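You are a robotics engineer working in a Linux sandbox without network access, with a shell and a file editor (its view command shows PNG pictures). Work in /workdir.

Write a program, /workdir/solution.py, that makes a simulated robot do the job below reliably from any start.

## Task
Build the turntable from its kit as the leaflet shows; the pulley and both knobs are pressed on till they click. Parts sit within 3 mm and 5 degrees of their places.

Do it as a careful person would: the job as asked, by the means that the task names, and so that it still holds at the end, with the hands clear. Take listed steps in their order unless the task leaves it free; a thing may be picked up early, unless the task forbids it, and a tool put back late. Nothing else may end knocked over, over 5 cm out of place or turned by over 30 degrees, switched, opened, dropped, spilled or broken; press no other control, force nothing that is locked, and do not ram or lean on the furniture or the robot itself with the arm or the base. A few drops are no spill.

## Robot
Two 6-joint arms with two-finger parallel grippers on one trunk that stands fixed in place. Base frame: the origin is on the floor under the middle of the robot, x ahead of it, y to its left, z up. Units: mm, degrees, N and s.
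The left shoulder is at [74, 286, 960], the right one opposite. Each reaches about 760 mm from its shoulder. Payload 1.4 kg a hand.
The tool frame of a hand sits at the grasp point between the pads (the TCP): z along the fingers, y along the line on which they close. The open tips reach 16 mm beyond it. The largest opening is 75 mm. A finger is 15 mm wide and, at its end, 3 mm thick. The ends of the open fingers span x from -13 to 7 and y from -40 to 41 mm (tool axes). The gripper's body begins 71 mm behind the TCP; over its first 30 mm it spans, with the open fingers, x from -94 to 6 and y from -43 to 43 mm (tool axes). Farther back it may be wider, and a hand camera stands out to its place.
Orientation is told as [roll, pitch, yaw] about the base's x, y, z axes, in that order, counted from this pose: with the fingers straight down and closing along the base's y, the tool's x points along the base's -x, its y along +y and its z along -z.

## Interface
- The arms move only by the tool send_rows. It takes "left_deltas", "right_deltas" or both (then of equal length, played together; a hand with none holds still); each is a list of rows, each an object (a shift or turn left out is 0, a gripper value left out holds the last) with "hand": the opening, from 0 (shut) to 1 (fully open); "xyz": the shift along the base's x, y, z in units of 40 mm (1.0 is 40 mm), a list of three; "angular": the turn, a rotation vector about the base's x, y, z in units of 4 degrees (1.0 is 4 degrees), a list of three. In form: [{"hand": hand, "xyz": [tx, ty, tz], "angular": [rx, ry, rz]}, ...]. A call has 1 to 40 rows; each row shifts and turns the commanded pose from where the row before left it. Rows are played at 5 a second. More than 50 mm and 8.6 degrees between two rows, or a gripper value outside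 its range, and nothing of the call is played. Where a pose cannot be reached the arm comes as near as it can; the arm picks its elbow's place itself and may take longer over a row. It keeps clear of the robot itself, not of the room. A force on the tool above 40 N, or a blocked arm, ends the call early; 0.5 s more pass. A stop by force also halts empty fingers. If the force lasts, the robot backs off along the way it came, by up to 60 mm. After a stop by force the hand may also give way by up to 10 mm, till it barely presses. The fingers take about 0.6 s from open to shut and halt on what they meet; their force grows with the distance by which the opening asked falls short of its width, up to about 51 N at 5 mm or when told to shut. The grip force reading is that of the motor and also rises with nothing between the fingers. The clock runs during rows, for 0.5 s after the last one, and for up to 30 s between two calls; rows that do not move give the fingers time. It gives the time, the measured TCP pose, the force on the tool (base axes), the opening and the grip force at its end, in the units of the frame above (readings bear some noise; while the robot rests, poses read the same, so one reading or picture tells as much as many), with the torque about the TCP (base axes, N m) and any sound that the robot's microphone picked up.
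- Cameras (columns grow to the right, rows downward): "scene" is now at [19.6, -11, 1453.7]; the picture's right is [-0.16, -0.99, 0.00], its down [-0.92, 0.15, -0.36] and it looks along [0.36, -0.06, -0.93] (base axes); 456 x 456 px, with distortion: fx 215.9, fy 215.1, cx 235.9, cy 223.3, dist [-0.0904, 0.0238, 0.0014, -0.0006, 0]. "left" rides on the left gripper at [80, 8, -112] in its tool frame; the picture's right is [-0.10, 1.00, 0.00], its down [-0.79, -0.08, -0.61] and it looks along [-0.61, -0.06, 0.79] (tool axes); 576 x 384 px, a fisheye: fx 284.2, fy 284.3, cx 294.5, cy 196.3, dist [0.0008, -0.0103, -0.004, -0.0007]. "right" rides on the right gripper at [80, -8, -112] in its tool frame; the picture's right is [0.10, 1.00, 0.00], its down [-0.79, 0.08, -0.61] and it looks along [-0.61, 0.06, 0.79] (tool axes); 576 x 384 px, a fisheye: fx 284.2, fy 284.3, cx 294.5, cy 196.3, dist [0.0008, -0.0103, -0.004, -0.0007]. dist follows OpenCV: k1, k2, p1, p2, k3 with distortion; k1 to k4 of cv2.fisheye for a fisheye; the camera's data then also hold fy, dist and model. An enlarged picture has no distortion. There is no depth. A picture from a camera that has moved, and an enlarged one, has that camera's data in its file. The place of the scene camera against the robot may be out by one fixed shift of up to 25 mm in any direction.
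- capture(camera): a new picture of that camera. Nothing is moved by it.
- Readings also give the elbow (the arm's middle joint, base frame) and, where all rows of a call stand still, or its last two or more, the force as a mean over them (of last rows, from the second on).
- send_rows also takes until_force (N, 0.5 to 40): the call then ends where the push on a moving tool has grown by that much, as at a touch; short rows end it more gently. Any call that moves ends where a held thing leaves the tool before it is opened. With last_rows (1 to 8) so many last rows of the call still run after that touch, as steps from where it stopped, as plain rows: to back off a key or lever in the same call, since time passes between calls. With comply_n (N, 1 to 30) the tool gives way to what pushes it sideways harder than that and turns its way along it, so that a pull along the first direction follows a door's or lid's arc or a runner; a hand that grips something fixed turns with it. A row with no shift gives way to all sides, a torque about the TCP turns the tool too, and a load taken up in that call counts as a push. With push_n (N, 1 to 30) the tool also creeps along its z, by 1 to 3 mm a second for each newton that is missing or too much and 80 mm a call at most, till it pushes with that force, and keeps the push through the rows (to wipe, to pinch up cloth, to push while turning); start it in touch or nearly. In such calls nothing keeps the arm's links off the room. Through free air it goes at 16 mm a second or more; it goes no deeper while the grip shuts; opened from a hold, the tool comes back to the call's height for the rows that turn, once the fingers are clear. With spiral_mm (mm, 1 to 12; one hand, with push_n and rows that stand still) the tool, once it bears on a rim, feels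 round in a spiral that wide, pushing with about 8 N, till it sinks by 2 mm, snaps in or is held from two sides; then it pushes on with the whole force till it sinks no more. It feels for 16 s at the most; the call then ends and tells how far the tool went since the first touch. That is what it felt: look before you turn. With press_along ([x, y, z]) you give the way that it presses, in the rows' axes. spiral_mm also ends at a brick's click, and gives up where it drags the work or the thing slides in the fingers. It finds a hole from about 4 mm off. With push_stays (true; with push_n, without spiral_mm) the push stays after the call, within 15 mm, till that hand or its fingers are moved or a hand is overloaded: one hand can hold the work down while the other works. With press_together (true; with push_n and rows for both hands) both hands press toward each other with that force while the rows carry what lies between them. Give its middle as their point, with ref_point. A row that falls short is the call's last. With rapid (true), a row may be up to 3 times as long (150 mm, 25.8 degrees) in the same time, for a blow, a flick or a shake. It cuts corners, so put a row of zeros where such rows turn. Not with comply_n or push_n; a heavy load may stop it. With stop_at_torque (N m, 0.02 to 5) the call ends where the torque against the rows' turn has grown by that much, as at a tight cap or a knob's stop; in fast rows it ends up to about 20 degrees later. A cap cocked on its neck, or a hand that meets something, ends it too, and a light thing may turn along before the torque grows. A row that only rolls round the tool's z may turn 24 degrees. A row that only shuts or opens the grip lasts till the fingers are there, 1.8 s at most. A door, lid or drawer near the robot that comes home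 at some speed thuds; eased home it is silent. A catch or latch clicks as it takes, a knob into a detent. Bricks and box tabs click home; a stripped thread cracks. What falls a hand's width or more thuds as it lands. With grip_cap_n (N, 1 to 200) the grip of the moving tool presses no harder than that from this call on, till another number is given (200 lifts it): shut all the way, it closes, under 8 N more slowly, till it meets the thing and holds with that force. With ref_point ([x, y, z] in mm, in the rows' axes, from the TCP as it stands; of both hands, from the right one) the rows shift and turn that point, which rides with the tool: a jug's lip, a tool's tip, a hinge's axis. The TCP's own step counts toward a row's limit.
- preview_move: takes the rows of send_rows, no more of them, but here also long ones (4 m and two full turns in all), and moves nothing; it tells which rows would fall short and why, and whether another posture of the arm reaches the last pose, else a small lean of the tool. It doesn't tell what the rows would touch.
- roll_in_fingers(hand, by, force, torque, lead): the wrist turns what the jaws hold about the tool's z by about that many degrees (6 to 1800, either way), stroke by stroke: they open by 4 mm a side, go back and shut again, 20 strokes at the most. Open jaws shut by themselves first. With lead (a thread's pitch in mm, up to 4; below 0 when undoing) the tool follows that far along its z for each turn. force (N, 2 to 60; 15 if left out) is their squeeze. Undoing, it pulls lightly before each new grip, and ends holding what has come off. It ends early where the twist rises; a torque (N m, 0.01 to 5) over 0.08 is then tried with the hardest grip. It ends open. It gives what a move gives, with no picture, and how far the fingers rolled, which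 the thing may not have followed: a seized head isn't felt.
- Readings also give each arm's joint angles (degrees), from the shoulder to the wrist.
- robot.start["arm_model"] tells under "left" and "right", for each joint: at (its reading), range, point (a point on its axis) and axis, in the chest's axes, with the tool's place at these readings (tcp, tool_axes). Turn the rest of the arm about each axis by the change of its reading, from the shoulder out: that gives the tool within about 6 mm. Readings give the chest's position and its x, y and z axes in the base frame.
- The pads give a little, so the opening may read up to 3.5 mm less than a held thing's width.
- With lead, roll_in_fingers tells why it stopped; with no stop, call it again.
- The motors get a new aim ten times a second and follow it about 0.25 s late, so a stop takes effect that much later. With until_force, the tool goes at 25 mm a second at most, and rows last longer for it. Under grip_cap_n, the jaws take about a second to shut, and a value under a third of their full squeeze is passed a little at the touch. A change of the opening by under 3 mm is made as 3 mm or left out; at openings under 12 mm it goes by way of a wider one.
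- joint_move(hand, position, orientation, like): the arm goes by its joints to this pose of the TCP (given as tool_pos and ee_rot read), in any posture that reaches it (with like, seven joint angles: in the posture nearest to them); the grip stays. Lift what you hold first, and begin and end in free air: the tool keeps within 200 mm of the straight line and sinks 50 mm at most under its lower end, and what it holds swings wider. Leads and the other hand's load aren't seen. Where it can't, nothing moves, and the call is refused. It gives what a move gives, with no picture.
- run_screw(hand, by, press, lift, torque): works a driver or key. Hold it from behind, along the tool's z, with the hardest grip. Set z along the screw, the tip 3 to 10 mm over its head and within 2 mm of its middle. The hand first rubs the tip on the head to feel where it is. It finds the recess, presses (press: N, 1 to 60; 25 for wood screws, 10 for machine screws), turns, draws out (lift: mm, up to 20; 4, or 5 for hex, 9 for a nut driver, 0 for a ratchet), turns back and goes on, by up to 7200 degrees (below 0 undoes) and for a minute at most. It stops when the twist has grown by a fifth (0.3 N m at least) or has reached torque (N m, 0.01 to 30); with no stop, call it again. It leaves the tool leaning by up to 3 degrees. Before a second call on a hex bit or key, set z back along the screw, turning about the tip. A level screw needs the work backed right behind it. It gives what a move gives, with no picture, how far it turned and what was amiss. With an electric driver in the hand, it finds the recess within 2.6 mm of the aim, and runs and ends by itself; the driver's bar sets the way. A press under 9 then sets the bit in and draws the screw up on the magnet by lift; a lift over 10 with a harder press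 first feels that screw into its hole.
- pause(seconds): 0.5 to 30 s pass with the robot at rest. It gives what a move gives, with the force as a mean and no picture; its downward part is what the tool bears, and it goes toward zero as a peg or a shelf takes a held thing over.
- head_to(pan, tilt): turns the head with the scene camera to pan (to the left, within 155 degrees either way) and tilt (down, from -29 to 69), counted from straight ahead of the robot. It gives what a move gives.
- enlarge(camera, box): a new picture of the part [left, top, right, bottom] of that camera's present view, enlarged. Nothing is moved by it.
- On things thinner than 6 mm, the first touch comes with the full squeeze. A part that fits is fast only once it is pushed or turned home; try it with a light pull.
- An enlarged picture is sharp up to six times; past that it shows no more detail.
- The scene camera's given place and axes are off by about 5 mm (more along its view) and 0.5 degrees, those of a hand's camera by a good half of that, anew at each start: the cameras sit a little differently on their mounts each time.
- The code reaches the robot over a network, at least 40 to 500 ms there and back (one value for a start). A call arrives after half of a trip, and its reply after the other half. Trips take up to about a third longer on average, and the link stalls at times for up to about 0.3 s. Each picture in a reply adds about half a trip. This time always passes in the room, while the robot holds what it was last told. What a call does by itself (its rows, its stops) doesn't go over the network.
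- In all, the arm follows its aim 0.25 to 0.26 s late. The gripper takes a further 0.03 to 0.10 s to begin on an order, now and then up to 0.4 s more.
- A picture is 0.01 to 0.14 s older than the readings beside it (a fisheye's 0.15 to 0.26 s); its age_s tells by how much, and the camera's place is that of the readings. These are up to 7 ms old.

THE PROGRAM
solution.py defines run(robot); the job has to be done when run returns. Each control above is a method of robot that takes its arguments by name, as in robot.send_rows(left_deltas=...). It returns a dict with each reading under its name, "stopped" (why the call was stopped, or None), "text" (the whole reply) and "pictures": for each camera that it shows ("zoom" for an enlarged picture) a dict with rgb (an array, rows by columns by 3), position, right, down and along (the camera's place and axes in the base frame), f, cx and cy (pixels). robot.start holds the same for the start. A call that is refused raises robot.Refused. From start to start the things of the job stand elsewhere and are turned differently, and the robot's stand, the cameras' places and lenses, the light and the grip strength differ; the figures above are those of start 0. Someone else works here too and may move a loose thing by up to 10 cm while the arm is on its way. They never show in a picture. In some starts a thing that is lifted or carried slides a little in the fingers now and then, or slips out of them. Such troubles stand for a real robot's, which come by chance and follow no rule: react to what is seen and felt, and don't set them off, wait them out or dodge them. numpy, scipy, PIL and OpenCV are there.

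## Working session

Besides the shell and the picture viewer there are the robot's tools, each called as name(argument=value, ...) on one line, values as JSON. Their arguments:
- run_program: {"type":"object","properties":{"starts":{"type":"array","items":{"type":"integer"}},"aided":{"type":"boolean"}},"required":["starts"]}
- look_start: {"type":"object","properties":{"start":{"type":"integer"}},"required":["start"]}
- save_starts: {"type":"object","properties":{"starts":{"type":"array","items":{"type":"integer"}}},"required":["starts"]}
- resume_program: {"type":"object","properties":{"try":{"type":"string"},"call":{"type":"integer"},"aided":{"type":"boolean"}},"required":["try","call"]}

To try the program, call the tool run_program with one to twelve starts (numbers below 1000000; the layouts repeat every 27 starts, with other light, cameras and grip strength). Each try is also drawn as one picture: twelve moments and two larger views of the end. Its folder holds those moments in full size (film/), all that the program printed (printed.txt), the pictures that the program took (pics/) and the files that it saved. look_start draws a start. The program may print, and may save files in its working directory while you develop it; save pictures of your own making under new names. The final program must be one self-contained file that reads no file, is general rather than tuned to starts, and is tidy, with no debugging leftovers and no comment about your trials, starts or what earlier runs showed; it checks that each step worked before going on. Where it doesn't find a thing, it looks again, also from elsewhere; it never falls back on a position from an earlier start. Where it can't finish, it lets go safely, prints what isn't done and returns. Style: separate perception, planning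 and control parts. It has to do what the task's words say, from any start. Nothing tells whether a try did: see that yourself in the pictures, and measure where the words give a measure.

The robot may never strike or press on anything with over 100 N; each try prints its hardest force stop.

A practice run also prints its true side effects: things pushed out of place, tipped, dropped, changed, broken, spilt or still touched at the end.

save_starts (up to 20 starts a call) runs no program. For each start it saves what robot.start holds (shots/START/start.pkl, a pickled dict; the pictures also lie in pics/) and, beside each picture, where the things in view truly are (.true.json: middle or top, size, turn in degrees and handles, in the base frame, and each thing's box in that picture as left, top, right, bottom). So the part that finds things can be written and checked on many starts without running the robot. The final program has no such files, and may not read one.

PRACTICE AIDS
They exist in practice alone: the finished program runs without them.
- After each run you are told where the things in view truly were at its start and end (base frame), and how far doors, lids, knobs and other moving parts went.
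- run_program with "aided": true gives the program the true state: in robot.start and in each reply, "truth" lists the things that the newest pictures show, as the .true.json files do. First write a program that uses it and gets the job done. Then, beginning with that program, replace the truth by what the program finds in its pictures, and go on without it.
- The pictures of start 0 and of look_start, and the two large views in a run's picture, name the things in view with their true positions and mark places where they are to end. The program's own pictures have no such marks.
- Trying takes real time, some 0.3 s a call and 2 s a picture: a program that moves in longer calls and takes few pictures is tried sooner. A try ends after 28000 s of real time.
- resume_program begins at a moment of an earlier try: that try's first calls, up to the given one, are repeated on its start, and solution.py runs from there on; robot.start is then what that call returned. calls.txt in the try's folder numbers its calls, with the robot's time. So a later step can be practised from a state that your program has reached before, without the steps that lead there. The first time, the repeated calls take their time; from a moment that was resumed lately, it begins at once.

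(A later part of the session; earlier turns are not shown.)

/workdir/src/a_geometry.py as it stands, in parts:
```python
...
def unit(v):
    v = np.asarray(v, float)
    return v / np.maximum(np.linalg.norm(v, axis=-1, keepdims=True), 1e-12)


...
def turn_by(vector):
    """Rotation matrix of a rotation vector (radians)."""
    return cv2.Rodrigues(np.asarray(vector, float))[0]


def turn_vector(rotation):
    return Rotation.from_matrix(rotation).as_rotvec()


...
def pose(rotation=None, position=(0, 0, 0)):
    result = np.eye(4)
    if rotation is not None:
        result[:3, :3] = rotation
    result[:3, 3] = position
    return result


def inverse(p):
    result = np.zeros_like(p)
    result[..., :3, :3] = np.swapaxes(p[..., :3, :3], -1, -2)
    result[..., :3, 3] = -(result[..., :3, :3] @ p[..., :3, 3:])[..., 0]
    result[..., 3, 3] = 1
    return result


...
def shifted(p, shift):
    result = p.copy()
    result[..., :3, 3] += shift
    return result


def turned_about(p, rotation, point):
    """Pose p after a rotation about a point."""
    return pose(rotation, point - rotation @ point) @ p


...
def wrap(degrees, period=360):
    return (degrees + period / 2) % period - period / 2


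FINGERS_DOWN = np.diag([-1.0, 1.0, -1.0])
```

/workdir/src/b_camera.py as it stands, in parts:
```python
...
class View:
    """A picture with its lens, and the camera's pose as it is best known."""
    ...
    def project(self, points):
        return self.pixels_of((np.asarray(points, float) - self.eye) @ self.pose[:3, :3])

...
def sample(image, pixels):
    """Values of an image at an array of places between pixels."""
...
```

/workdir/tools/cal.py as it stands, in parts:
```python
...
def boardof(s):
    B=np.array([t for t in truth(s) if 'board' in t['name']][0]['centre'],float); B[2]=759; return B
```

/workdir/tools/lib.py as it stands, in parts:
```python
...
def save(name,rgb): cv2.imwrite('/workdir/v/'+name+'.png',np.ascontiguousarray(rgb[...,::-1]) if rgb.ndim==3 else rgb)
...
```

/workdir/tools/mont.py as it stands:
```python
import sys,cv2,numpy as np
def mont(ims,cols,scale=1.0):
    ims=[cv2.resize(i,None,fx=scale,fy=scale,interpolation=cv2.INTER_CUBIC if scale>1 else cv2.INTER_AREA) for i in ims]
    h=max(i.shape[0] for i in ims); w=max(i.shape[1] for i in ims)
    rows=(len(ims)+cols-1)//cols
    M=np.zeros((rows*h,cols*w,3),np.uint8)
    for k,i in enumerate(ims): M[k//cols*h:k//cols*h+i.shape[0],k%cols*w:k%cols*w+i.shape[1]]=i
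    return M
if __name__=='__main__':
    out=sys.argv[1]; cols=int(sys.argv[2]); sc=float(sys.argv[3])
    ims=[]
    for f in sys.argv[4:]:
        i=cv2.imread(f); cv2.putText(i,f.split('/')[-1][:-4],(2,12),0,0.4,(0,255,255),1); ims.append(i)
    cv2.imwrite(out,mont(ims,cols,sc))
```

View /workdir/v/m.png

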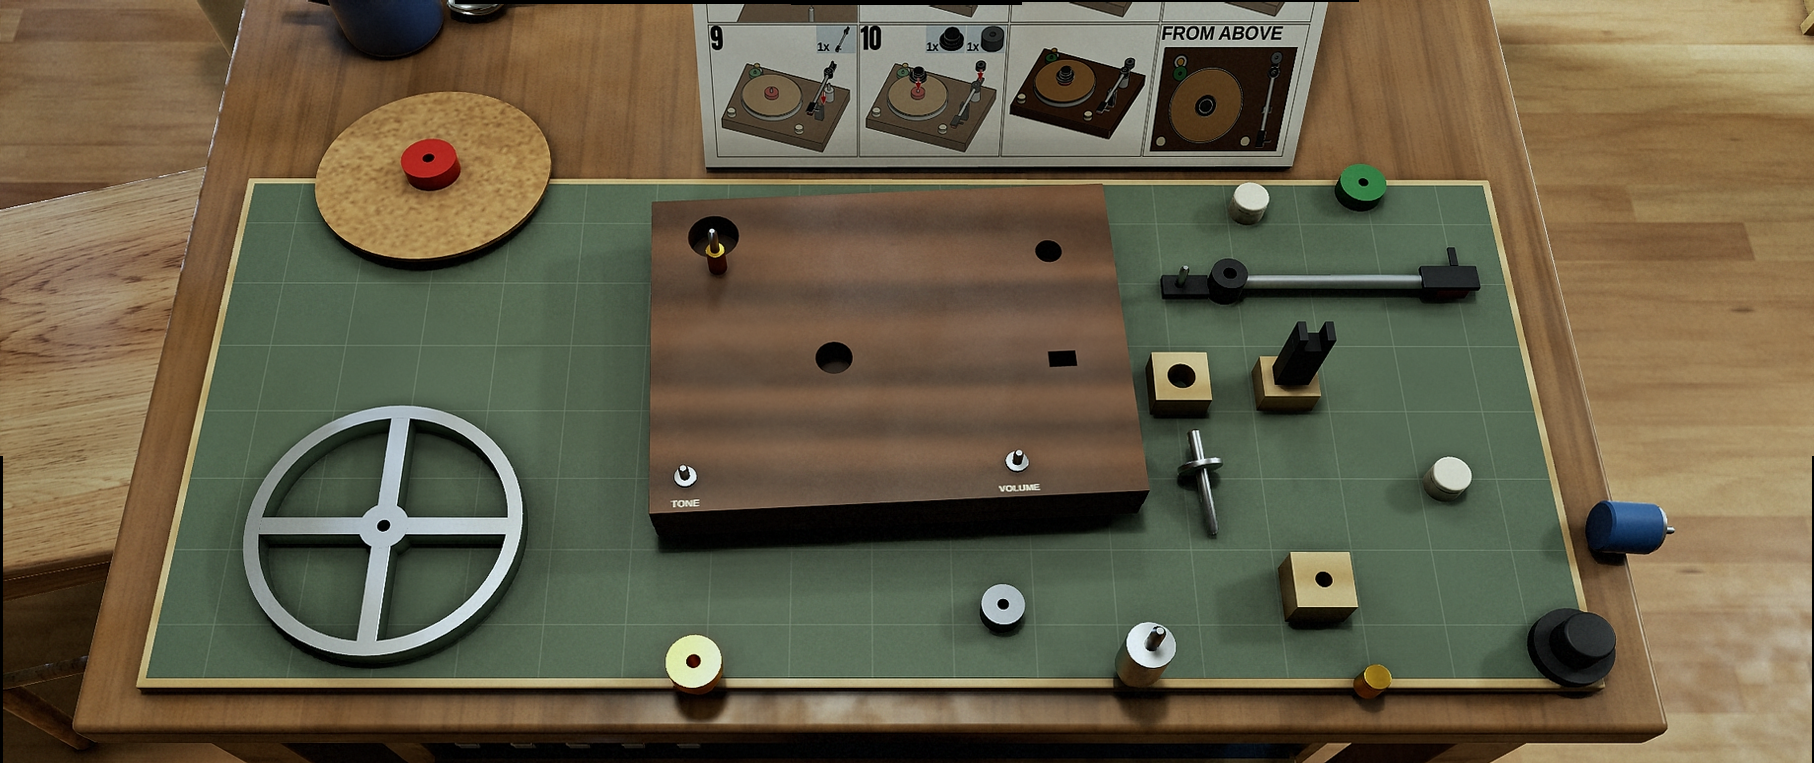

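View /workdir/v/m2.png

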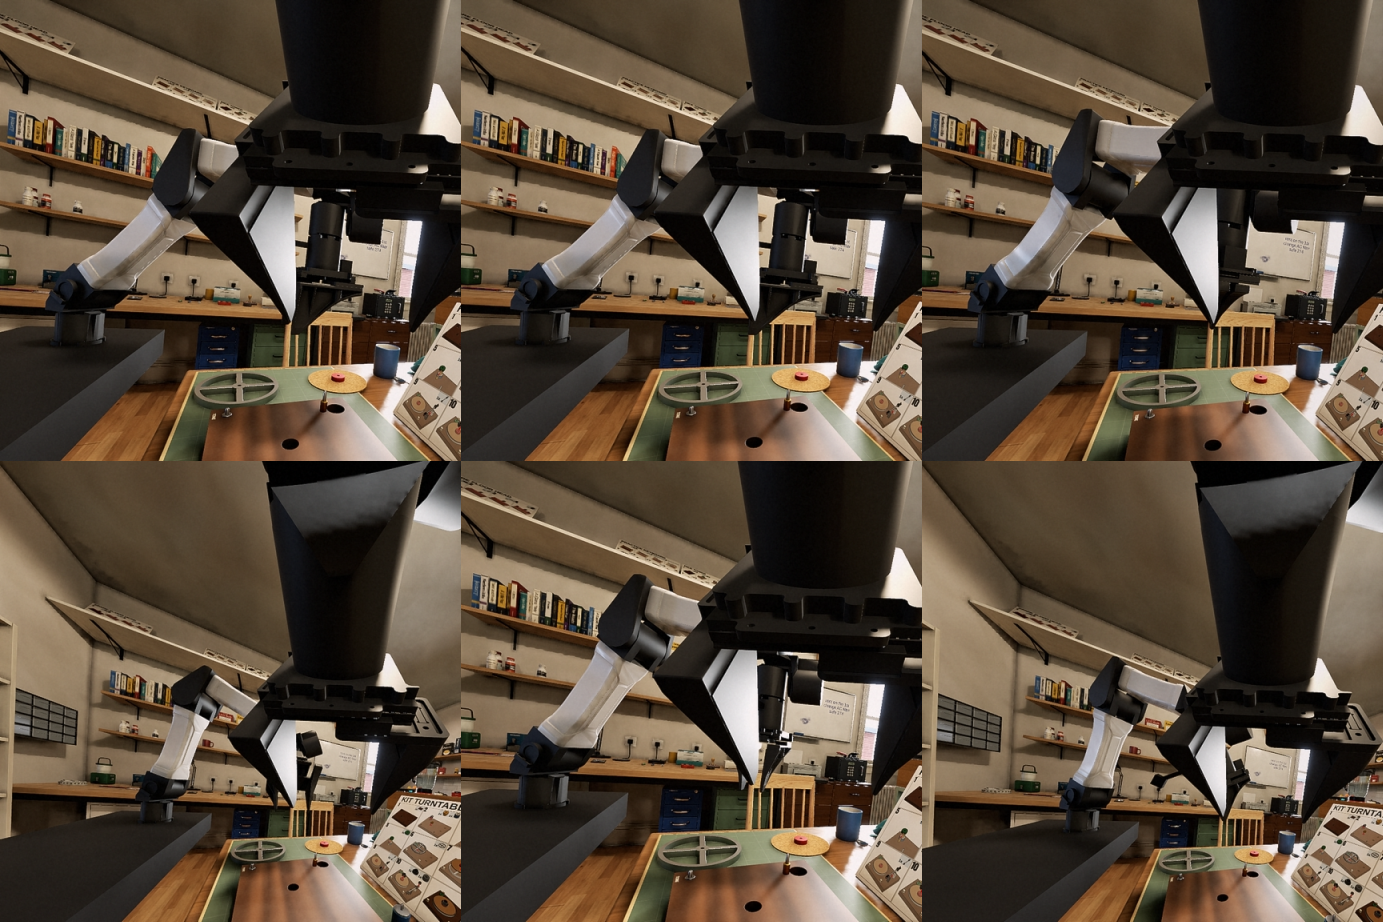

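```bash
cd /workdir && cat > /tmp/a.py <<'E'
import sys; sys.path.insert(0,'tools')
from cal import *
G,O=pickle.load(open('runs/008_start0/grip.pkl','rb'))
save('m',mont([g['zooms'][k]['rgb'] for k in (0,1) for g in G[1:5]],4))
save('m2',np.vstack([mont([o['pic']['rgb'] for o in (O[0],O[1],O[5])],3),mont([o['zoom']['rgb'] for o in (O[1],O[5],O[7])],3)]))
E
python3 /tmp/a.py
```

```text
(no output)
```

View /workdir/v/m.png

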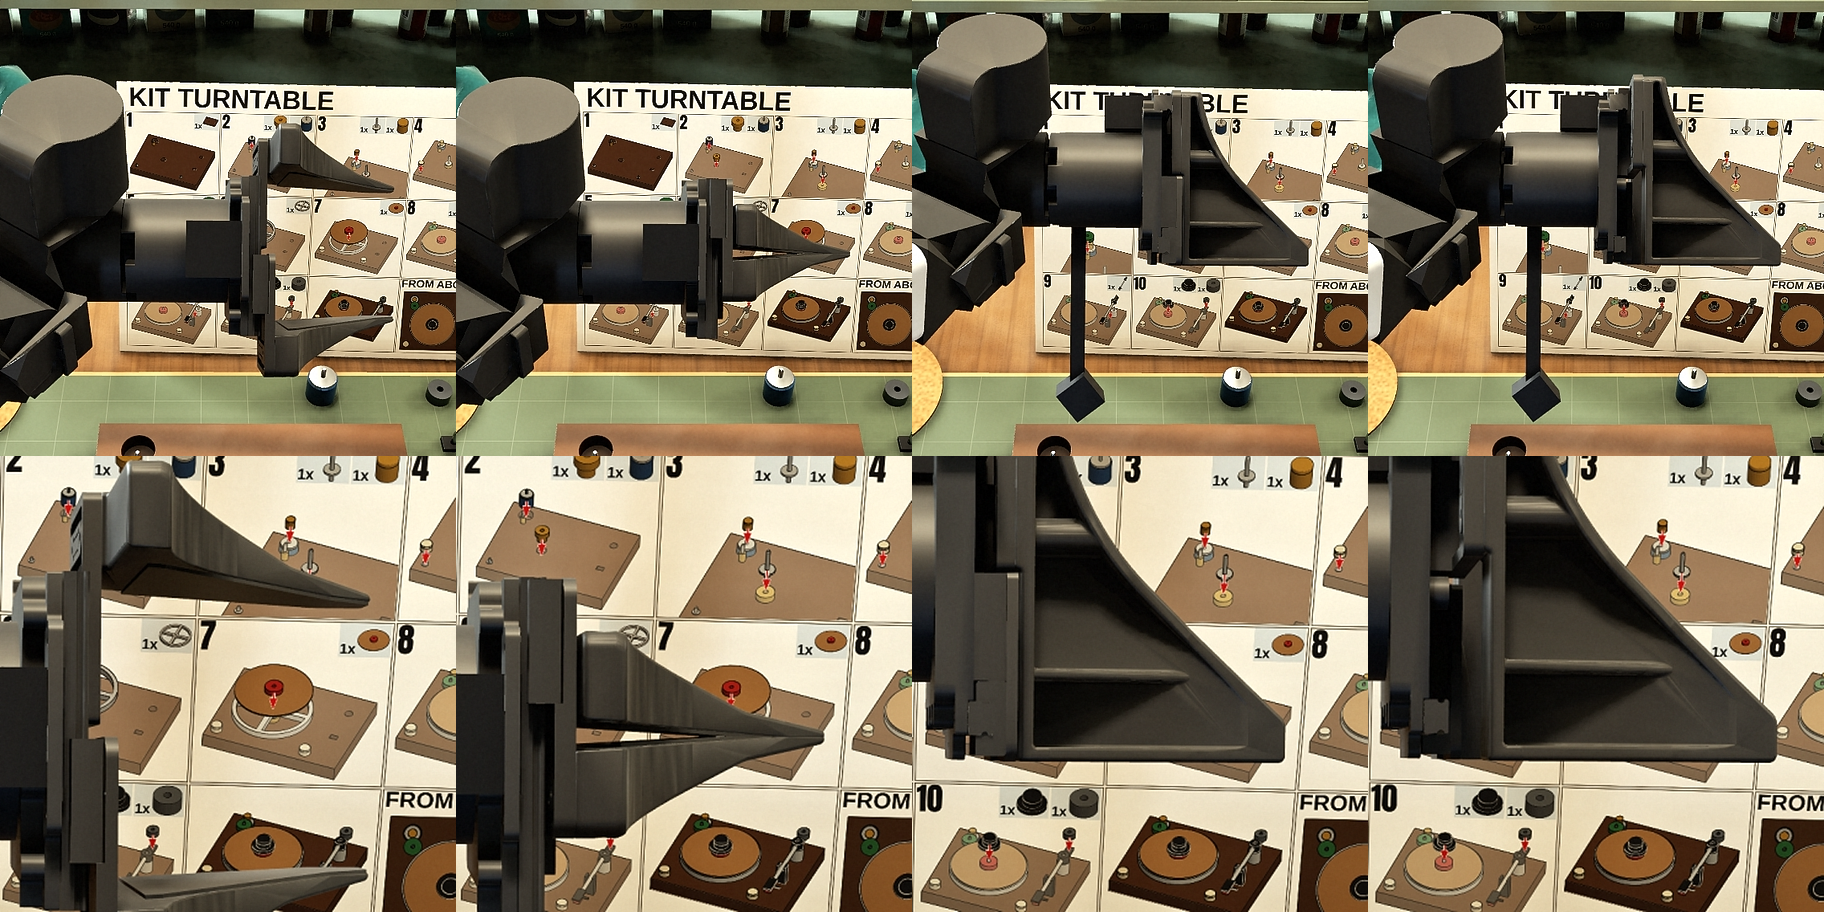

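View /workdir/v/m2.png

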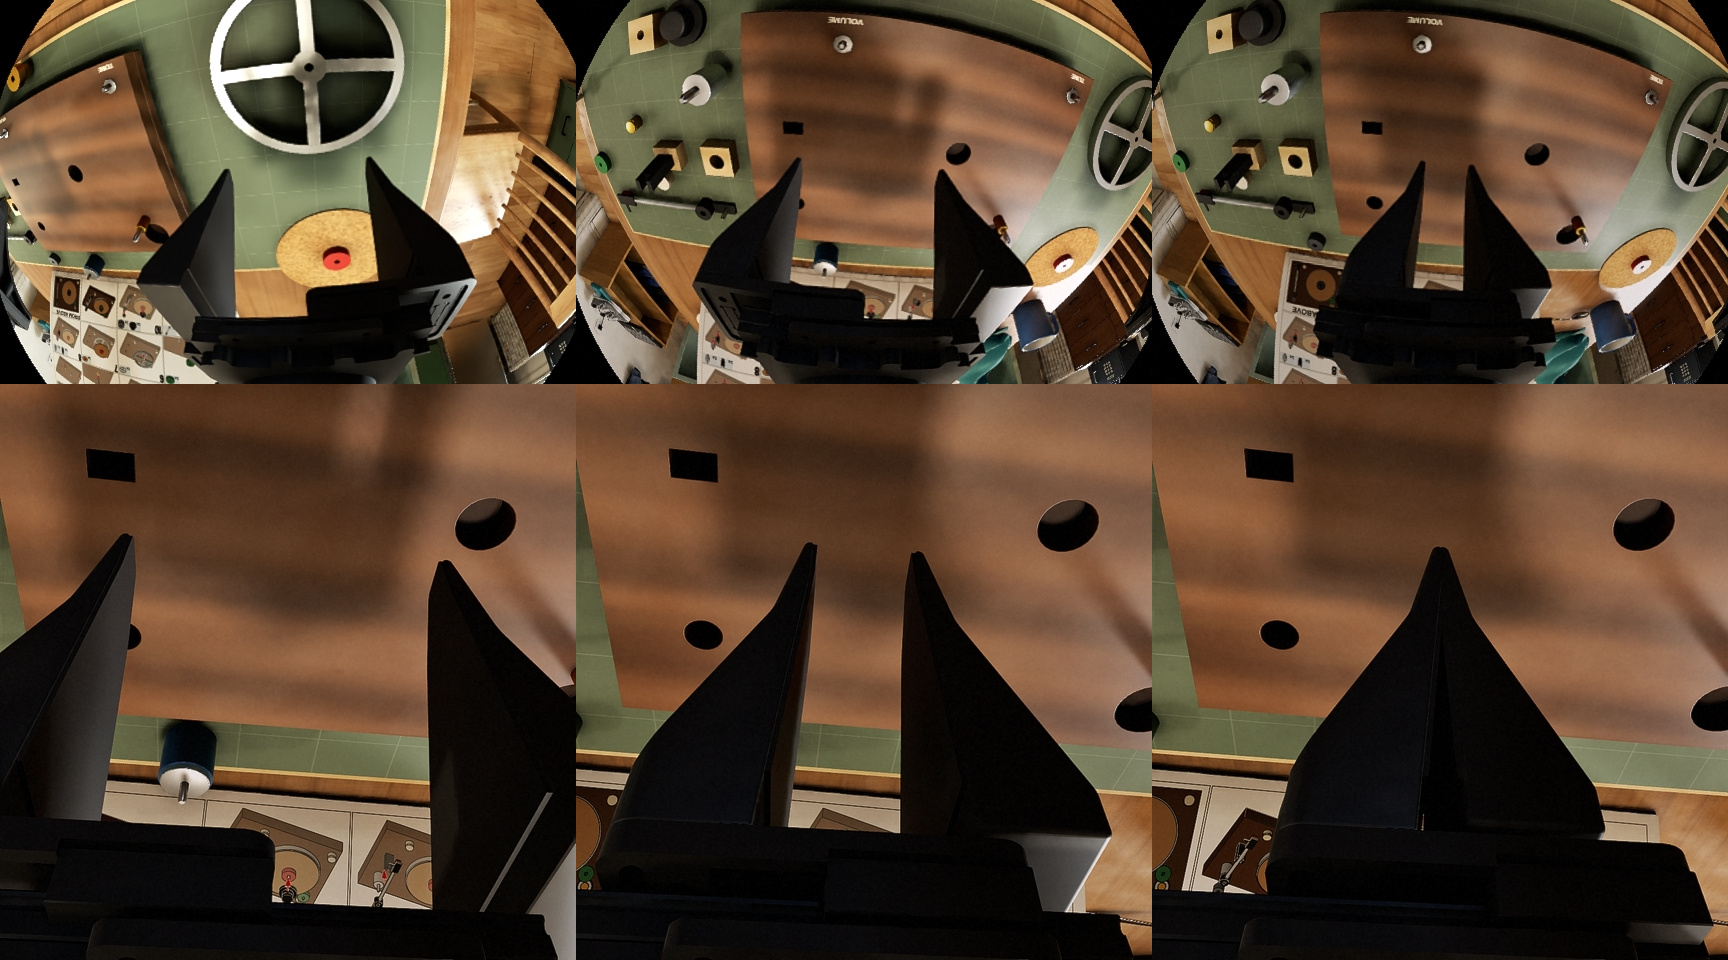

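```bash
cd /workdir && cat exp/e3.py | head -70; cat > /tmp/a.py <<'E'
import sys; sys.path.insert(0,'tools')
from lib import *
for s in range(0,27,3):
    S=pickle.load(open(f'shots/{s}/start.pkl','rb'))
    m=S['arm_model']
    print(s,S['chest position'],np.round(S['chest axes'][0],3),m['left']['point'][0],m['right']['point'][0],S['left_tool_pos'],S['right_tool_pos'],S['left_ee_rot'],S['head pan, tilt'])
E
python3 /tmp/a.py
```

```text
def main(R):
    TR={}
    for t in R.start['truth']: TR[(t['name'],tuple(t['centre']))]=t
    TR=list(TR.values())
    B=np.array([t for t in TR if 'board' in t['name']][0]['centre'],float); B[2]=759
    P=[t for t in TR if 'plinth' in t['name']][0]
    pl=Thing(PLINTH,pose(turn(Z,P['yaw']),[P['centre'][0]-B[0],P['centre'][1]-B[1],0]),'plinth')
    base=[Thing(BOARD,np.eye(4)),Thing(HOLDERS,np.eye(4)),pl]
    feats=[(t['name'].split()[-1],np.array(t['centre'])-B,min(norm(t['size'][1:])/2,120)) for t in TR if 'turntable' not in t['name']]
    feats+=[(n+'hub',c,25) for n,c,r in feats if n in('mat','platter')]
    feats+=[('armend',c+[0,y,0],35) for n,c,r in feats if n=='arm' for y in(-85,75)]
    feats+=[('p_'+n,apply(pl.pose,p),r) for n,p,r in [('motor',(-110,75,50),36),('centre',(-36,-12,42),15),('pillar',(108,62,42),12),('rest',(108,-20,42),12),('tone',(-130,-90,48),12),('vol',(72,-90,48),12),('corner',(150,-115,22),35)]]
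    feats+=[('holder',np.array(p),28) for p in [(15,-200,12),(-130,-270,12)]]
    out=[]
    def look(h,p,yaw,tilt,only=None):
        T=tool(B+p,yaw,tilt)
        up=rd(R.last,h); up[2,3]=max(up[2,3],950); go(R,h,up,45)
        go(R,h,shifted(T,[0,0,max(0,950-T[2,3])]),45); show(go(R,h,T),h); R.pause(seconds=0.5)
        pic=R.capture(camera=h)['pictures'][h]; v=View(pic); v.pose=shifted(v.told,-B)
        locate_camera([v],base,spread(8,3),v.eye,tries=6000); f=locate_camera([v],base,spread(3,1),v.eye,tries=500)
        zs=[]
        for n,c,r in feats:
            d=norm(c-v.eye); u=v.project(c)
            if d>270 or u[1]>215 or not v.holds(u,30) or angle_between(c-v.eye,v.pose[:3,2])>42: continue
            if only and n not in only: continue
            w=float(np.clip(1.25*r/d*284,46,180))
            zs.append((n,R.enlarge(camera=h,box=[max(0,u[0]-w),max(0,u[1]-w),min(576,u[0]+w),min(384,u[1]+w)])['pictures']['zoom']))
        out.append(dict(h=h,pic=pic,pose=v.pose,zooms=zs,read=R.strip(R.last),score=f.score))
    go(R,'left',tool([200,520,1000]),45)
    if B[1]==-50:
        for a in [((-110,-230,125),0,25),((-60,-400,115),-40,35),((-70,-370,100),-70,30),((10,-290,125),0,40),((40,-400,110),-20,35),((110,-300,130),0,10),((120,-240,120),10,40),((110,-300,110),80,25),((110,-330,110),-80,25),((150,-90,120),20,40),((-80,-170,125),45,40),((-130,-50,115),60,40),((0,-90,110),40,10),((-30,20,110),45,30)]:
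            look('right',*a)
        go(R,'right',tool([300,-300,1000]),45);go(R,'right',tool([200,-520,1000]),45)
        for a in [((-60,300,150),0,0),((-80,300,80),0,35),((160,320,90),0,30),((160,320,120),0,15),((60,110,125),-30,35),((70,110,120),-70,10),((-110,130,110),-40,35),((-110,130,100),-70,5),((-30,40,100),-40,5)]:
            look('left',*a)
        go(R,'left',tool([330,150,1000]),45)
        G=[]
        go(R,'right',tool([380,-200,1000],60,50),45)
        for yaw,tilt,hand in [(0,0,1),(-90,0,1),(-90,0,0),(-90,50,1),(60,0,.4),(0,30,0)]:
            show(go(R,'left',tool([400,60,960],yaw,tilt),45,hand=hand),'left'); R.pause(seconds=1)
            pic=R.capture(camera='right')['pictures']['right']; v=View(pic)
            zs=[]
            for c,w in [((0,0,-110),170),((0,0,-20),70)]:
                u=v.project(apply(rd(R.last,'left'),c)); zs.append(R.enlarge(camera='right',box=[max(0,u[0]-w),max(0,u[1]-w),min(576,u[0]+w),min(384,u[1]+w)])['pictures']['zoom'])
            G.append(dict(pic=pic,zooms=zs,own=R.capture(camera='left')['pictures']['left'],read=R.strip(R.last)))
        pickle.dump(G,open('grip.pkl','wb'))
    else:
        odd=[t for t in TR if t['tilt']>60]
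        for t in odd:
            c=np.array(t['centre'])-B; az=np.degrees(np.arctan2(t['centre'][1]+300,t['centre'][0]-60))
            if c[0]>200: c[0]-=90
            for dy,tl,z in [(0,0,110),(-50,35,125),(50,35,125),(0,40,130)]:
                if c[0]>100 and dy: continue
                look('right',np.array([c[0],c[1],z]),az+dy,tl if c[0]<100 else max(tl,30),[t['name'].split()[-1]])
    pickle.dump(out,open('cal.pkl','wb'))
    print(len(out),sum(len(o['zooms']) for o in out),[round(o['score'],2) for o in out]); print(' '*3000)
0 [-0.0, -0.0, 959.9] [1. 0. 0.] [60.0, 300.0, -40.9] [60.0, -300.0, -40.9] [271.7, 34.1, 994.0] [214.6, -510.0, 994.2] [0.0, -0.2, -0.2] [-9.5, 68.6]
3 [0.1, -0.1, 960.0] [1. 0. 0.] [60.0, 300.0, -40.9] [60.0, -300.0, -40.9] [266.4, 65.8, 994.3] [311.7, -241.9, 994.9] [-0.2, -0.4, -0.1] [-4.3, 56.3]
6 [-0.1, 0.0, 959.9] [1. 0. 0.] [60.0, 300.0, -40.9] [60.0, -300.0, -40.9] [257.9, 87.4, 994.1] [238.8, -487.1, 992.9] [-0.3, 0.2, -0.2] [-4.4, 55.7]
9 [-0.1, -0.1, 960.0] [1. 0. 0.] [60.0, 300.0, -40.9] [60.0, -300.0, -40.9] [314.1, 115.1, 993.9] [315.2, -110.4, 994.0] [0.1, -0.2, -0.1] [11.1, 61.8]
12 [0.1, -0.1, 960.2] [1. 0. 0.] [60.0, 300.0, -40.9] [60.0, -300.0, -40.9] [271.5, 32.8, 994.8] [220.8, -495.0, 1033.8] [0.2, -0.1, -0.1] [-4.4, 55.4]
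15 [-0.2, 0.1, 959.9] [1. 0. 0.] [60.0, 300.0, -40.9] [60.0, -300.0, -40.9] [272.6, 24.2, 993.7] [213.1, -509.1, 994.4] [0.0, -0.2, -0.2] [-6.7, 51.8]
18 [0.0, 0.1, 960.1] [1. 0. 0.] [60.0, 300.0, -40.9] [60.0, -300.0, -40.9] [272.3, 6.8, 994.4] [205.1, -515.9, 994.0] [-0.3, 0.2, -0.1] [-15.4, 60.2]
21 [0.0, -0.0, 959.9] [1. 0. 0.] [60.0, 300.0, -40.9] [60.0, -300.0, -40.9] [268.1, 56.6, 994.9] [229.7, -493.7, 1016.7] [0.0, -0.3, -0.1] [-1.2, 60.3]
24 [0.1, 0.1, 959.9] [1. 0. 0.] [60.0, 300.0, -40.9] [60.0, -300.0, -40.9] [264.6, 70.5, 994.1] [249.2, -481.0, 994.1] [-0.1, -0.3, -0.2] [2.4, 58.5]
```

```bash
cd /workdir && cat > src/f_arm.py <<'E'


# ============================================================================
# The robot's build. A posture is six angles (degrees): the arm's bearing,
# shoulder, elbow, wrist pitch, wrist swing and roll.
# ============================================================================

SHOULDER_OFFSET, UPPER_ARM, FOREARM, WRIST_LINK = 20.0, 264.0, 252.2, 74.0
STRAIGHT_ELBOW = 13.8
WRIST_TO_TCP = np.array([44.0, 0.0, 166.4])
JOINT_LIMITS = np.array([[-140, 140], [-60, 110], [STRAIGHT_ELBOW, 160], [-88, 88], [-88, 88], [-118, 118]], float)


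class Kinematics:
    """Postures and tool poses of an arm whose first axis stands upright through the root."""

    def __init__(self, root):
        self.root = np.array(root, float)

    def chain(self, posture):
        """A point on each joint's axis, these axes, and the tool's pose."""
        a, s, e, p, w, r = np.moveaxis(np.radians(posture), -1, 0)[..., None]
        out, side = np.cos(a) * X + np.sin(a) * Y, np.cos(a) * Y - np.sin(a) * X

        def leaning(angle):
            return np.sin(angle) * out + np.cos(angle) * Z

        shoulder = self.root + SHOULDER_OFFSET * out
        elbow = shoulder + UPPER_ARM * leaning(s)
        knuckle = elbow + FOREARM * leaning(s + e - np.radians(STRAIGHT_ELBOW))
        link, inward = leaning(s + e + p), leaning(s + e + p + np.pi / 2)
        wrist = knuckle + WRIST_LINK * link
        z = np.cos(w) * link + np.sin(w) * side
        x = np.cos(r) * inward + np.sin(r) * np.cross(z, inward)
        tool = np.zeros(z.shape[:-1] + (4, 4))
        tool[..., :3, :] = np.stack([x, np.cross(z, x), z, wrist + WRIST_TO_TCP[0] * x + WRIST_TO_TCP[2] * z], -1)
        tool[..., 3, 3] = 1
        points = np.stack([self.root + 0 * z, shoulder, elbow, knuckle, wrist, wrist], -2)
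        return points, np.stack([Z + 0 * z, side, side, side, -inward, z], -2), tool

    def tool(self, posture):
        return self.chain(posture)[2]

    def posture(self, tool):
        """The postures for tool poses, and the least angle that each has to spare (below 0: out of reach)."""
        x, z = tool[..., :3, 0], tool[..., :3, 2]
        wrist = tool[..., :3, 3] - WRIST_TO_TCP[0] * x - WRIST_TO_TCP[2] * z - self.root
        out = unit(wrist * (1, 1, 0))
        side = np.cross(Z, out)
        swing = (z * side).sum(-1)
        link = unit(z - swing[..., None] * side)
        inward = np.cross(side, link)
        knuckle = wrist - WRIST_LINK * link
        ahead, up = (knuckle * out).sum(-1) - SHOULDER_OFFSET, knuckle[..., 2]
        cosine = (ahead ** 2 + up ** 2 - UPPER_ARM ** 2 - FOREARM ** 2) / (2 * UPPER_ARM * FOREARM)
        bend = np.arccos(np.clip(cosine, -1, 1))
        shoulder = np.arctan2(ahead, up) - np.arctan2(FOREARM * np.sin(bend), UPPER_ARM + FOREARM * np.cos(bend))
        elbow = bend + np.radians(STRAIGHT_ELBOW)
        pitch = np.arctan2((link * out).sum(-1), link[..., 2]) - shoulder - elbow
        roll = np.arctan2((x * np.cross(z, inward)).sum(-1), (x * inward).sum(-1))
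        angles = [np.arctan2(out[..., 1], out[..., 0]), shoulder, elbow, pitch, np.arcsin(np.clip(swing, -1, 1)), roll]
        posture = wrap(np.degrees(np.stack(angles, -1)))
        spare = np.minimum(posture - JOINT_LIMITS[:, 0], JOINT_LIMITS[:, 1] - posture).min(-1)
        return posture, np.where(cosine < 1, spare, np.minimum(spare, 100 * (1 - cosine)))
E
cat > /tmp/a.py <<'E'
import sys; sys.path.insert(0,'tools')
from cal import *
K={'left':Kinematics([60,300,960]),'right':Kinematics([60,-300,960])}
C=pickle.load(open('runs/007_start0/cal.pkl','rb')); B=boardof(0)
for c in C:
    h=c['h']; r=c['read']; T=pose(Rotation.from_euler('xyz',r[h+'_ee_rot'],degrees=True).as_matrix()@FINGERS_DOWN,r[h+'_tool_pos'])
    q,sp=K[h].posture(T); v=View(c['pic'])
    Tt=c['pose']@inverse(v.told)@T
    print(h,q,np.array(r[h+'_joint angles'])[[0,1,3,4,5,6]],round(float(sp)),np.abs(K[h].tool(q)-T).max().round(4),'err',Tt[:3,3]+B-T[:3,3],np.degrees(turn_vector(Tt[:3,:3]@T[:3,:3].T)),round(c['score'],2))
for s in (7,13,10,25,2):
  C=pickle.load(open(f'runs/007_start{s}/cal.pkl','rb')); B=boardof(s)
  for c in C:
    h=c['h']; r=c['read']; T=pose(Rotation.from_euler('xyz',r[h+'_ee_rot'],degrees=True).as_matrix()@FINGERS_DOWN,r[h+'_tool_pos'])
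    q,sp=K[h].posture(T); v=View(c['pic'])
    Tt=c['pose']@inverse(v.told)@T
    print(s,q.round(),'err',Tt[:3,3]+B-T[:3,3],np.degrees(turn_vector(Tt[:3,:3]@T[:3,:3].T)),round(c['score'],2))
E
python3 /tmp/a.py | sed 's/  */ /g'
```

```text
right [ 4.34 -10.58 137.74 27.91 -1.98 4.03] [ 4.3 -10.6 137.8 27.9 91.9 4. ] 22 0.0 err [-6.79 1. 5.85] [-0.55 -0.94 0.58] 0.44
right [-22.7 2.18 132.06 11.7 -9.9 14.27] [-22.7 2.2 132. 11.7 99.9 14.3] 28 0.0 err [-7.88 3.62 3.87] [-0.71 -0.72 0.47] 0.55
right [-15.21 8.13 125.65 28.06 -24.3 50.93] [-15.3 8.1 125.6 28. 114.3 50.9] 34 0.0 err [-4.56 6.85 2.64] [-0.35 -1.2 1.02] 0.63
right [ -7.1 6.22 127.46 6.34 4.57 -5.43] [ -7.1 6.2 127.4 6.4 85.4 -5.5] 33 0.0 err [-7.39 -1.62 5.07] [-0.76 -0.8 0.3 ] 0.49
right [-20.12 21.06 110.3 13.64 0.25 0.07] [-20.1 21.1 110.3 13.6 89.8 0.1] 50 0.0 err [-9.29 3.16 4.19] [-1.29 -1.04 0.78] 0.49
right [-5.73 55.95 41.02 71.96 0.94 -5.82] [-5.8 56. 41. 72. 89. -5.8] 16 0.0 err [-5.92 -2.04 4.42] [-0.52 -0.89 0.55] 0.69
right [-0.37 27.93 99.39 13.07 6.79 -7.89] [-0.4 27.9 99.5 13. 83.2 -7.9] 61 0.0 err [-6.39 0.1 4.03] [-1.14 -0.78 0.21] 0.55
right [ -9.68 54.64 48.56 76.51 25.1 -89.32] [ -9.7 54.6 48.6 76.5 64.9 -89.4] 11 0.0 err [ 0.99 -5.59 2.07] [-0.62 -1.53 1.04] 0.4
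right [ -5.96 50.16 56.95 65.46 -23.94 72.16] [ -6. 50.2 56.8 65.6 113.9 72.2] 23 0.0 err [-2.55 6.31 2.73] [-0.22 -0.95 0.68] 0.67
right [16.21 38.73 81.5 19.74 2.64 -2.9 ] [16.2 38.8 81.3 19.9 87.3 -2.9] 68 0.0 err [-6.91 -1.69 4.84] [-1.38 -0.55 0.2 ] 0.5
right [ 6.27 -8.77 141.21 14.62 23.53 -31.52] [ 6.2 -8.7 141.2 14.7 66.4 -31.6] 19 0.0 err [-3.95 -3.45 5.14] [-1.13 -1.34 0.58] 0.46
right [ 33.22 -7.03 142. 8.11 16.9 -21.26] [ 33.3 -7. 142. 8. 73.1 -21.2] 18 0.0 err [-3.62 -4.02 4.01] [-1.13 -1.87 0.66] 0.49
right [ 23.51 33.2 85.94 51.15 2.8 -15.95] [ 23.5 33.1 86.1 51.1 87.2 -16. ] 37 0.0 err [-3.84 -1.07 4.43] [-0.84 -1.17 0.93] 0.43
right [ 37.43 23.28 104.32 22.62 3.83 -6.65] [ 37.4 23.2 104.4 22.6 86.2 -6.7] 56 0.0 err [-2.9 -3.09 3.01] [-1.1 -1.31 0.54] 0.44
left [-8.03 21.4 94.77 63.76 0.21 -8.13] [ 8.1 21.4 94.7 63.8 90.3 8.2] 24 0.0 err [-3.7 -0.84 7.44] [ 0.39 0.28 -0.3 ] 0.43
left [-12.22 -2.8 147.05 1.31 7.23 -9.97] [ 12.1 -2.8 147. 1.3 97.1 9.9] 13 0.0 err [-7.98 -0.77 4.14] [0.37 0.44 0.21] 0.41
left [-3.8 46.46 71.65 31.94 1.8 -2.95] [ 3.8 46.5 71.6 32. 91.8 3. ] 56 0.0 err [-8.02 -0.3 2.72] [ 0.58 -0.22 0.15] 0.59
left [-3.47 66.59 18.59 77.35 0.97 -3.41] [ 3.5 66.7 18.3 77.5 90.9 3.4] 5 0.0 err [-6.1 -1.89 4.06] [ 0.55 0.29 -0.15] 0.59
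left [-28.75 30.87 91.73 22.41 -0.5 0.86] [28.8 30.9 91.6 22.5 89.5 -0.9] 66 0.0 err [-6.37 3.39 2.56] [1.12 0.45 0.07] 0.47
left [-29.27 67.65 21.1 83.7 -6.74 40.4 ] [ 29.3 67.2 22. 83.3 83.3 -40.4] 4 0.0 err [-2.35 6.37 4.99] [ 1.22 -0. 0.02] 0.44
left [-39.59 1.16 134.19 9.55 -0.08 0.25] [ 39.6 1.2 134.1 9.6 89.9 -0.2] 26 0.0 err [-6.58 4.28 4.05] [ 1.16 0.13 -0.2 ] 0.39
left [-42.35 25.19 101.02 49.36 -2.12 27.86] [ 42.3 25.2 101. 49.4 87.8 -27.9] 39 0.0 err [-1.89 4.38 6.58] [ 1.31 -0.14 -0.16] 0.32
left [-41.86 53.52 53.89 67.48 -0.03 -1.95] [41.8 53.6 53.8 67.6 89.9 2. ] 21 0.0 err [-4.46 2.91 3.91] [ 1.17 -0.18 -0.42] 0.44
7 [-35. 67. 26. 84. 0. -1.] err [-2.49 9.7 -2.41] [-1.1 3.55 0.2 ] 0.4
7 [-29. 33. 86. 40. -29. 51.] err [ 0.72 12.07 -3.49] [-0.84 3.45 -0.98] 0.88
7 [-41. 32. 87. 39. 29. -51.] err [ 1.5 8.07 -11.14] [ 0.78 3.82 -0.69] 0.36
7 [-35. 21. 107. 11. -0. 0.] err [-1.23 8.43 -9.98] [ 0.68 3.37 -1.84] 0.52
13 [16. 26. 97. 57. -0. -0.] err [-1.96 -3.15 0.79] [-2.68 3.16 -1.26] 0.39
13 [ 25. 5. 124. 31. -30. 54.] err [-0.17 -5.72 -6.68] [-2.13 1.97 -1.89] 0.4
13 [ 7. 5. 125. 31. 30. -54.] err [-3.27 -2.65 -8.08] [-2.29 3.56 -1.42] 0.35
13 [ 16. -7. 139. 7. 0. -0.] err [ 1.09 -4.3 -11.13] [-1.7 3.85 -2.11] 0.4
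13 [-32. 28. 95. 57. -0. 0.] err [-1.54 10.89 -2.52] [ 1.42 3.83 -1.16] 0.31
13 [-23. 6. 123. 31. -29. 53.] err [-2.27 8.72 -6.52] [ 1.28 3.03 -1.8 ] 0.81
13 [-40. 6. 123. 31. 30. -54.] err [ -2.08 11.32 -11.28] [ 2.55 3.77 -1.82] 0.37
13 [-31. -5. 138. 8. -0. 0.] err [ -2.81 8.73 -14.92] [ 2.74 2.95 -2.14] 0.42
10 [ 3. 66. 14. 74. 1. -2.] err [-4.41 -1.89 -5.76] [-1.23 1.61 0.03] 0.69
10 [ 5. 56. 49. 35. -0. 0.] err [-1.33 0.34 -6.88] [-1.28 0.8 0.09] 0.84
25 [ 31. 11. 119. 51. 0. -0.] err [-0.42 7.93 2. ] [ 1.57 -2.17 3.64] 0.31
25 [ 44. -12. 140. 34. -31. 58.] err [-5.46 7.49 3.84] [-0.02 -1.63 3.33] 0.41
25 [ 20. -12. 139. 35. 30. -57.] err [2.02 4.79 9.78] [ 0.63 -4.41 3.21] 0.39
25 [ 32. -28. 153. 15. -0. 0.] err [-4.4 5.33 9.14] [-0.43 -3.88 3.17] 0.4
2 [-17. 48. 44. 87. -0. -9.] err [-5.33 -6.45 5.18] [-0.18 -2.16 1.4 ] 0.52
2 [ -7. 47. 63. 49. -28. 50.] err [-9.8 2.81 6.31] [ 0.12 -1.9 1.23] 0.92
2 [-18. 46. 64. 48. 28. -50.] err [ -3.42 -10.74 6.87] [-1.14 -2.4 1.01] 0.41
2 [-12. 32. 90. 17. -0. 0.] err [-11.67 -3.99 6.24] [-1.08 -2.73 1.02] 0.71
```

```bash
cd /workdir && cat >> tools/lib.py <<'E'
def rd(r,h): return pose(Rotation.from_euler('xyz',r[h+'_ee_rot'],degrees=True).as_matrix()@FINGERS_DOWN,r[h+'_tool_pos'])
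E
cat > /tmp/a.py <<'E'
import sys; sys.path.insert(0,'tools')
from cal import *
G,O=pickle.load(open('runs/008_start0/grip.pkl','rb'))
ims=[]
for o in O[:6]:
    h=o['h']; v=View(o['zoom']); v.pose=inverse(rd(o['read'],h))@v.told; g=o['read'][h+'_finger_gap']
    print(h,g,v.eye,v.focal)
    for s in(-1,1):
        c=v.project([2,s*(g/2+1),10]); im=cv2.resize(cv2.getRectSubPix(v.rgb,(101,101),tuple(np.rint(c))),None,fx=3,fy=3,interpolation=cv2.INTER_CUBIC)
        im=(255*(im/255)**0.55).astype(np.uint8)
        for p in ([7,s*g/2,16],[7,s*(g/2+3),16],[-4,s*g/2,16],[7,s*g/2,0],[-19,s*g/2,0]):
            q=(v.project(p)-np.rint(c)+50.5)*3; cv2.circle(im,tuple(int(x) for x in q),2,(0,255,255),-1)
        ims.append(im)
save('m',mont(ims,4))
# told camera pose in the tool frame over starts
for h in('left','right'):
    P=[]
    for s in range(27):
        S=pickle.load(open(f'shots/{s}/start.pkl','rb')); v=View(S['pictures'][h]); M=inverse(rd(S,h))@v.told
        P.append(np.r_[M[:3,3],np.degrees(turn_vector(M[:3,:3])),v.focal,v.centre,v.dist])
    print(np.mean(P,0),'\n',np.std(P,0))
E
python3 /tmp/a.py
```

```text
left 75.0 [  80.35    7.79 -110.77] [616.5 616.5]
right 75.0 [  79.24   -7.75 -112.06] [616.5 616.5]
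left 45.0 [  80.09    7.77 -110.57] [616.5 616.5]
right 45.0 [  78.95   -8.14 -112.17] [616.5 616.5]
left 22.9 [  80.19    7.77 -110.47] [616.5 616.5]
right 22.9 [  78.96   -8.29 -112.13] [616.5 616.5]
[  80.22    7.6  -110.72  -28.44  -31.35   91.75  284.2   284.3   294.    195.8     0.     -0.01   -0.     -0.  ] 
 [0.16 0.14 0.16 0.06 0.07 0.06 0.   0.   0.   0.   0.   0.   0.   0.  ]
[  78.92   -8.02 -112.02  -30.58  -27.71   81.1   284.2   284.3   294.    195.8     0.     -0.01   -0.     -0.  ] 
 [0.17 0.14 0.16 0.06 0.06 0.05 0.   0.   0.   0.   0.   0.   0.   0.  ]
```

View /workdir/v/m.png

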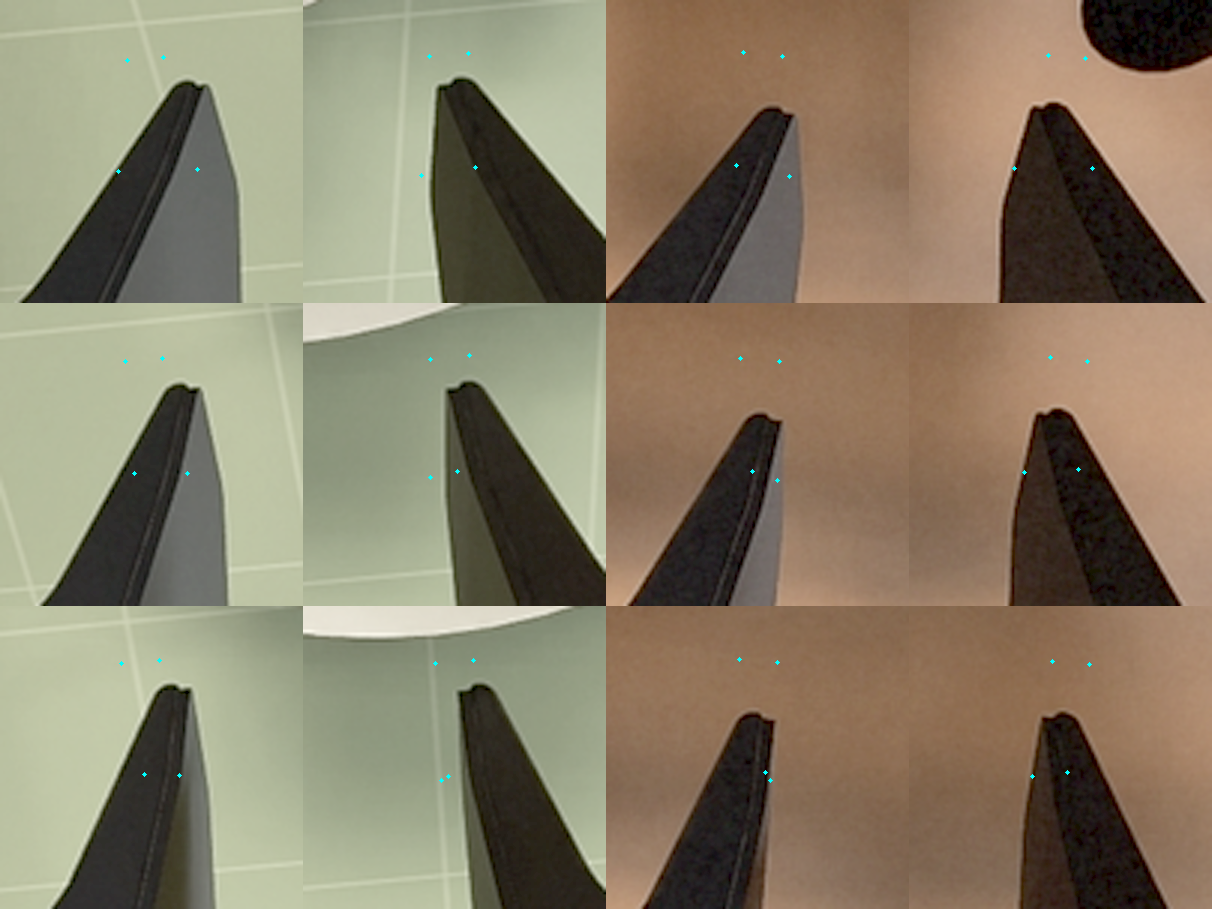

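```bash
cd /workdir && cat > /tmp/a.py <<'E'
import sys; sys.path.insert(0,'tools')
from cal import *
from scipy.optimize import least_squares
G,O=pickle.load(open('runs/008_start0/grip.pkl','rb'))
px=[[(207,86),(135,87)],[(188,115),(122,107)],[(199,85),(143,85)],[(176,118),(128,110)],[(190,83),(156,85)],[(169,115),(133,111)]]
obs={'left':[],'right':[]}; M={}
for o,p in zip(O,px):
    h=o['h']; v=View(o['zoom']); v.pose=inverse(rd(o['read'],h))@v.told; g=o['read'][h+'_finger_gap']; M.setdefault(h,v.pose)
    for s,q in zip((-1,1),p):
        c=np.rint(v.project([2,s*(g/2+1),10])); obs[h].append((v,s,g,np.array(q)/3-50.5+c))
for h in obs:
    def res(x):
        r=[]
        for v,s,g,u in obs[h]:
            v.pose=shifted(turned_about(M[h],turn_by(M[h][:3,2]*x[4]),M[h][:3,3]),x[:3]); r+=list(v.project([6.5,s*(g/2+x[3]),15.5])-u)
        return r
    f=least_squares(res,np.zeros(5)); print(h,f.x,np.degrees(f.x[4]),np.round(f.fun,1)); res(f.x); M[h]=obs[h][0][0].pose
pickle.dump(M,open('/tmp/M.pkl','wb'))
ims=[]
for k in (0,2,4):
    o=O[k]; v=View(o['zoom']); v.pose=M['left']; g=o['read']['left_finger_gap']
    zz,uu=np.meshgrid(np.arange(20,-80,-1/6),np.arange(-10,40,1/6),indexing='ij')
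    if k:
      for s in(-1,1):
        im=sample(v.rgb,v.project(np.stack([0*zz+6.5,s*(g/2+uu),zz],-1))); im=(255*(im/255)**0.55).astype(np.uint8); im[::60]=(255,0,0); im[:,::60]=(255,0,0); ims.append(im)
    else:
        zz,xx=np.meshgrid(np.arange(20,-80,-1/6),np.arange(10,-90,-1/6),indexing='ij')
        im=sample(v.rgb,v.project(np.stack([xx,-g/2+0*xx,zz],-1))); im=(255*(im/255)**0.55).astype(np.uint8); im[::60]=(255,0,0); im[:,::60]=(255,0,0); ims.append(im)
save('m',np.hstack(ims))
E
python3 /tmp/a.py
```

```text
left [ 4.96 -1.69 -4.92  0.26  0.  ] 0.1890468363380853 [ 0.1 -0.2 -0.1 -0.5 -0.1  0.1  0.3  0.4 -0.1 -0.  -0.2  0.3]
right [ 5.54 -0.5  -2.22  0.1   0.  ] 0.1914794311881415 [ 0.3 -0.1  0.4 -0.  -0.1  0.1 -0.2  0.  -0.2 -0.1 -0.2  0. ]
```

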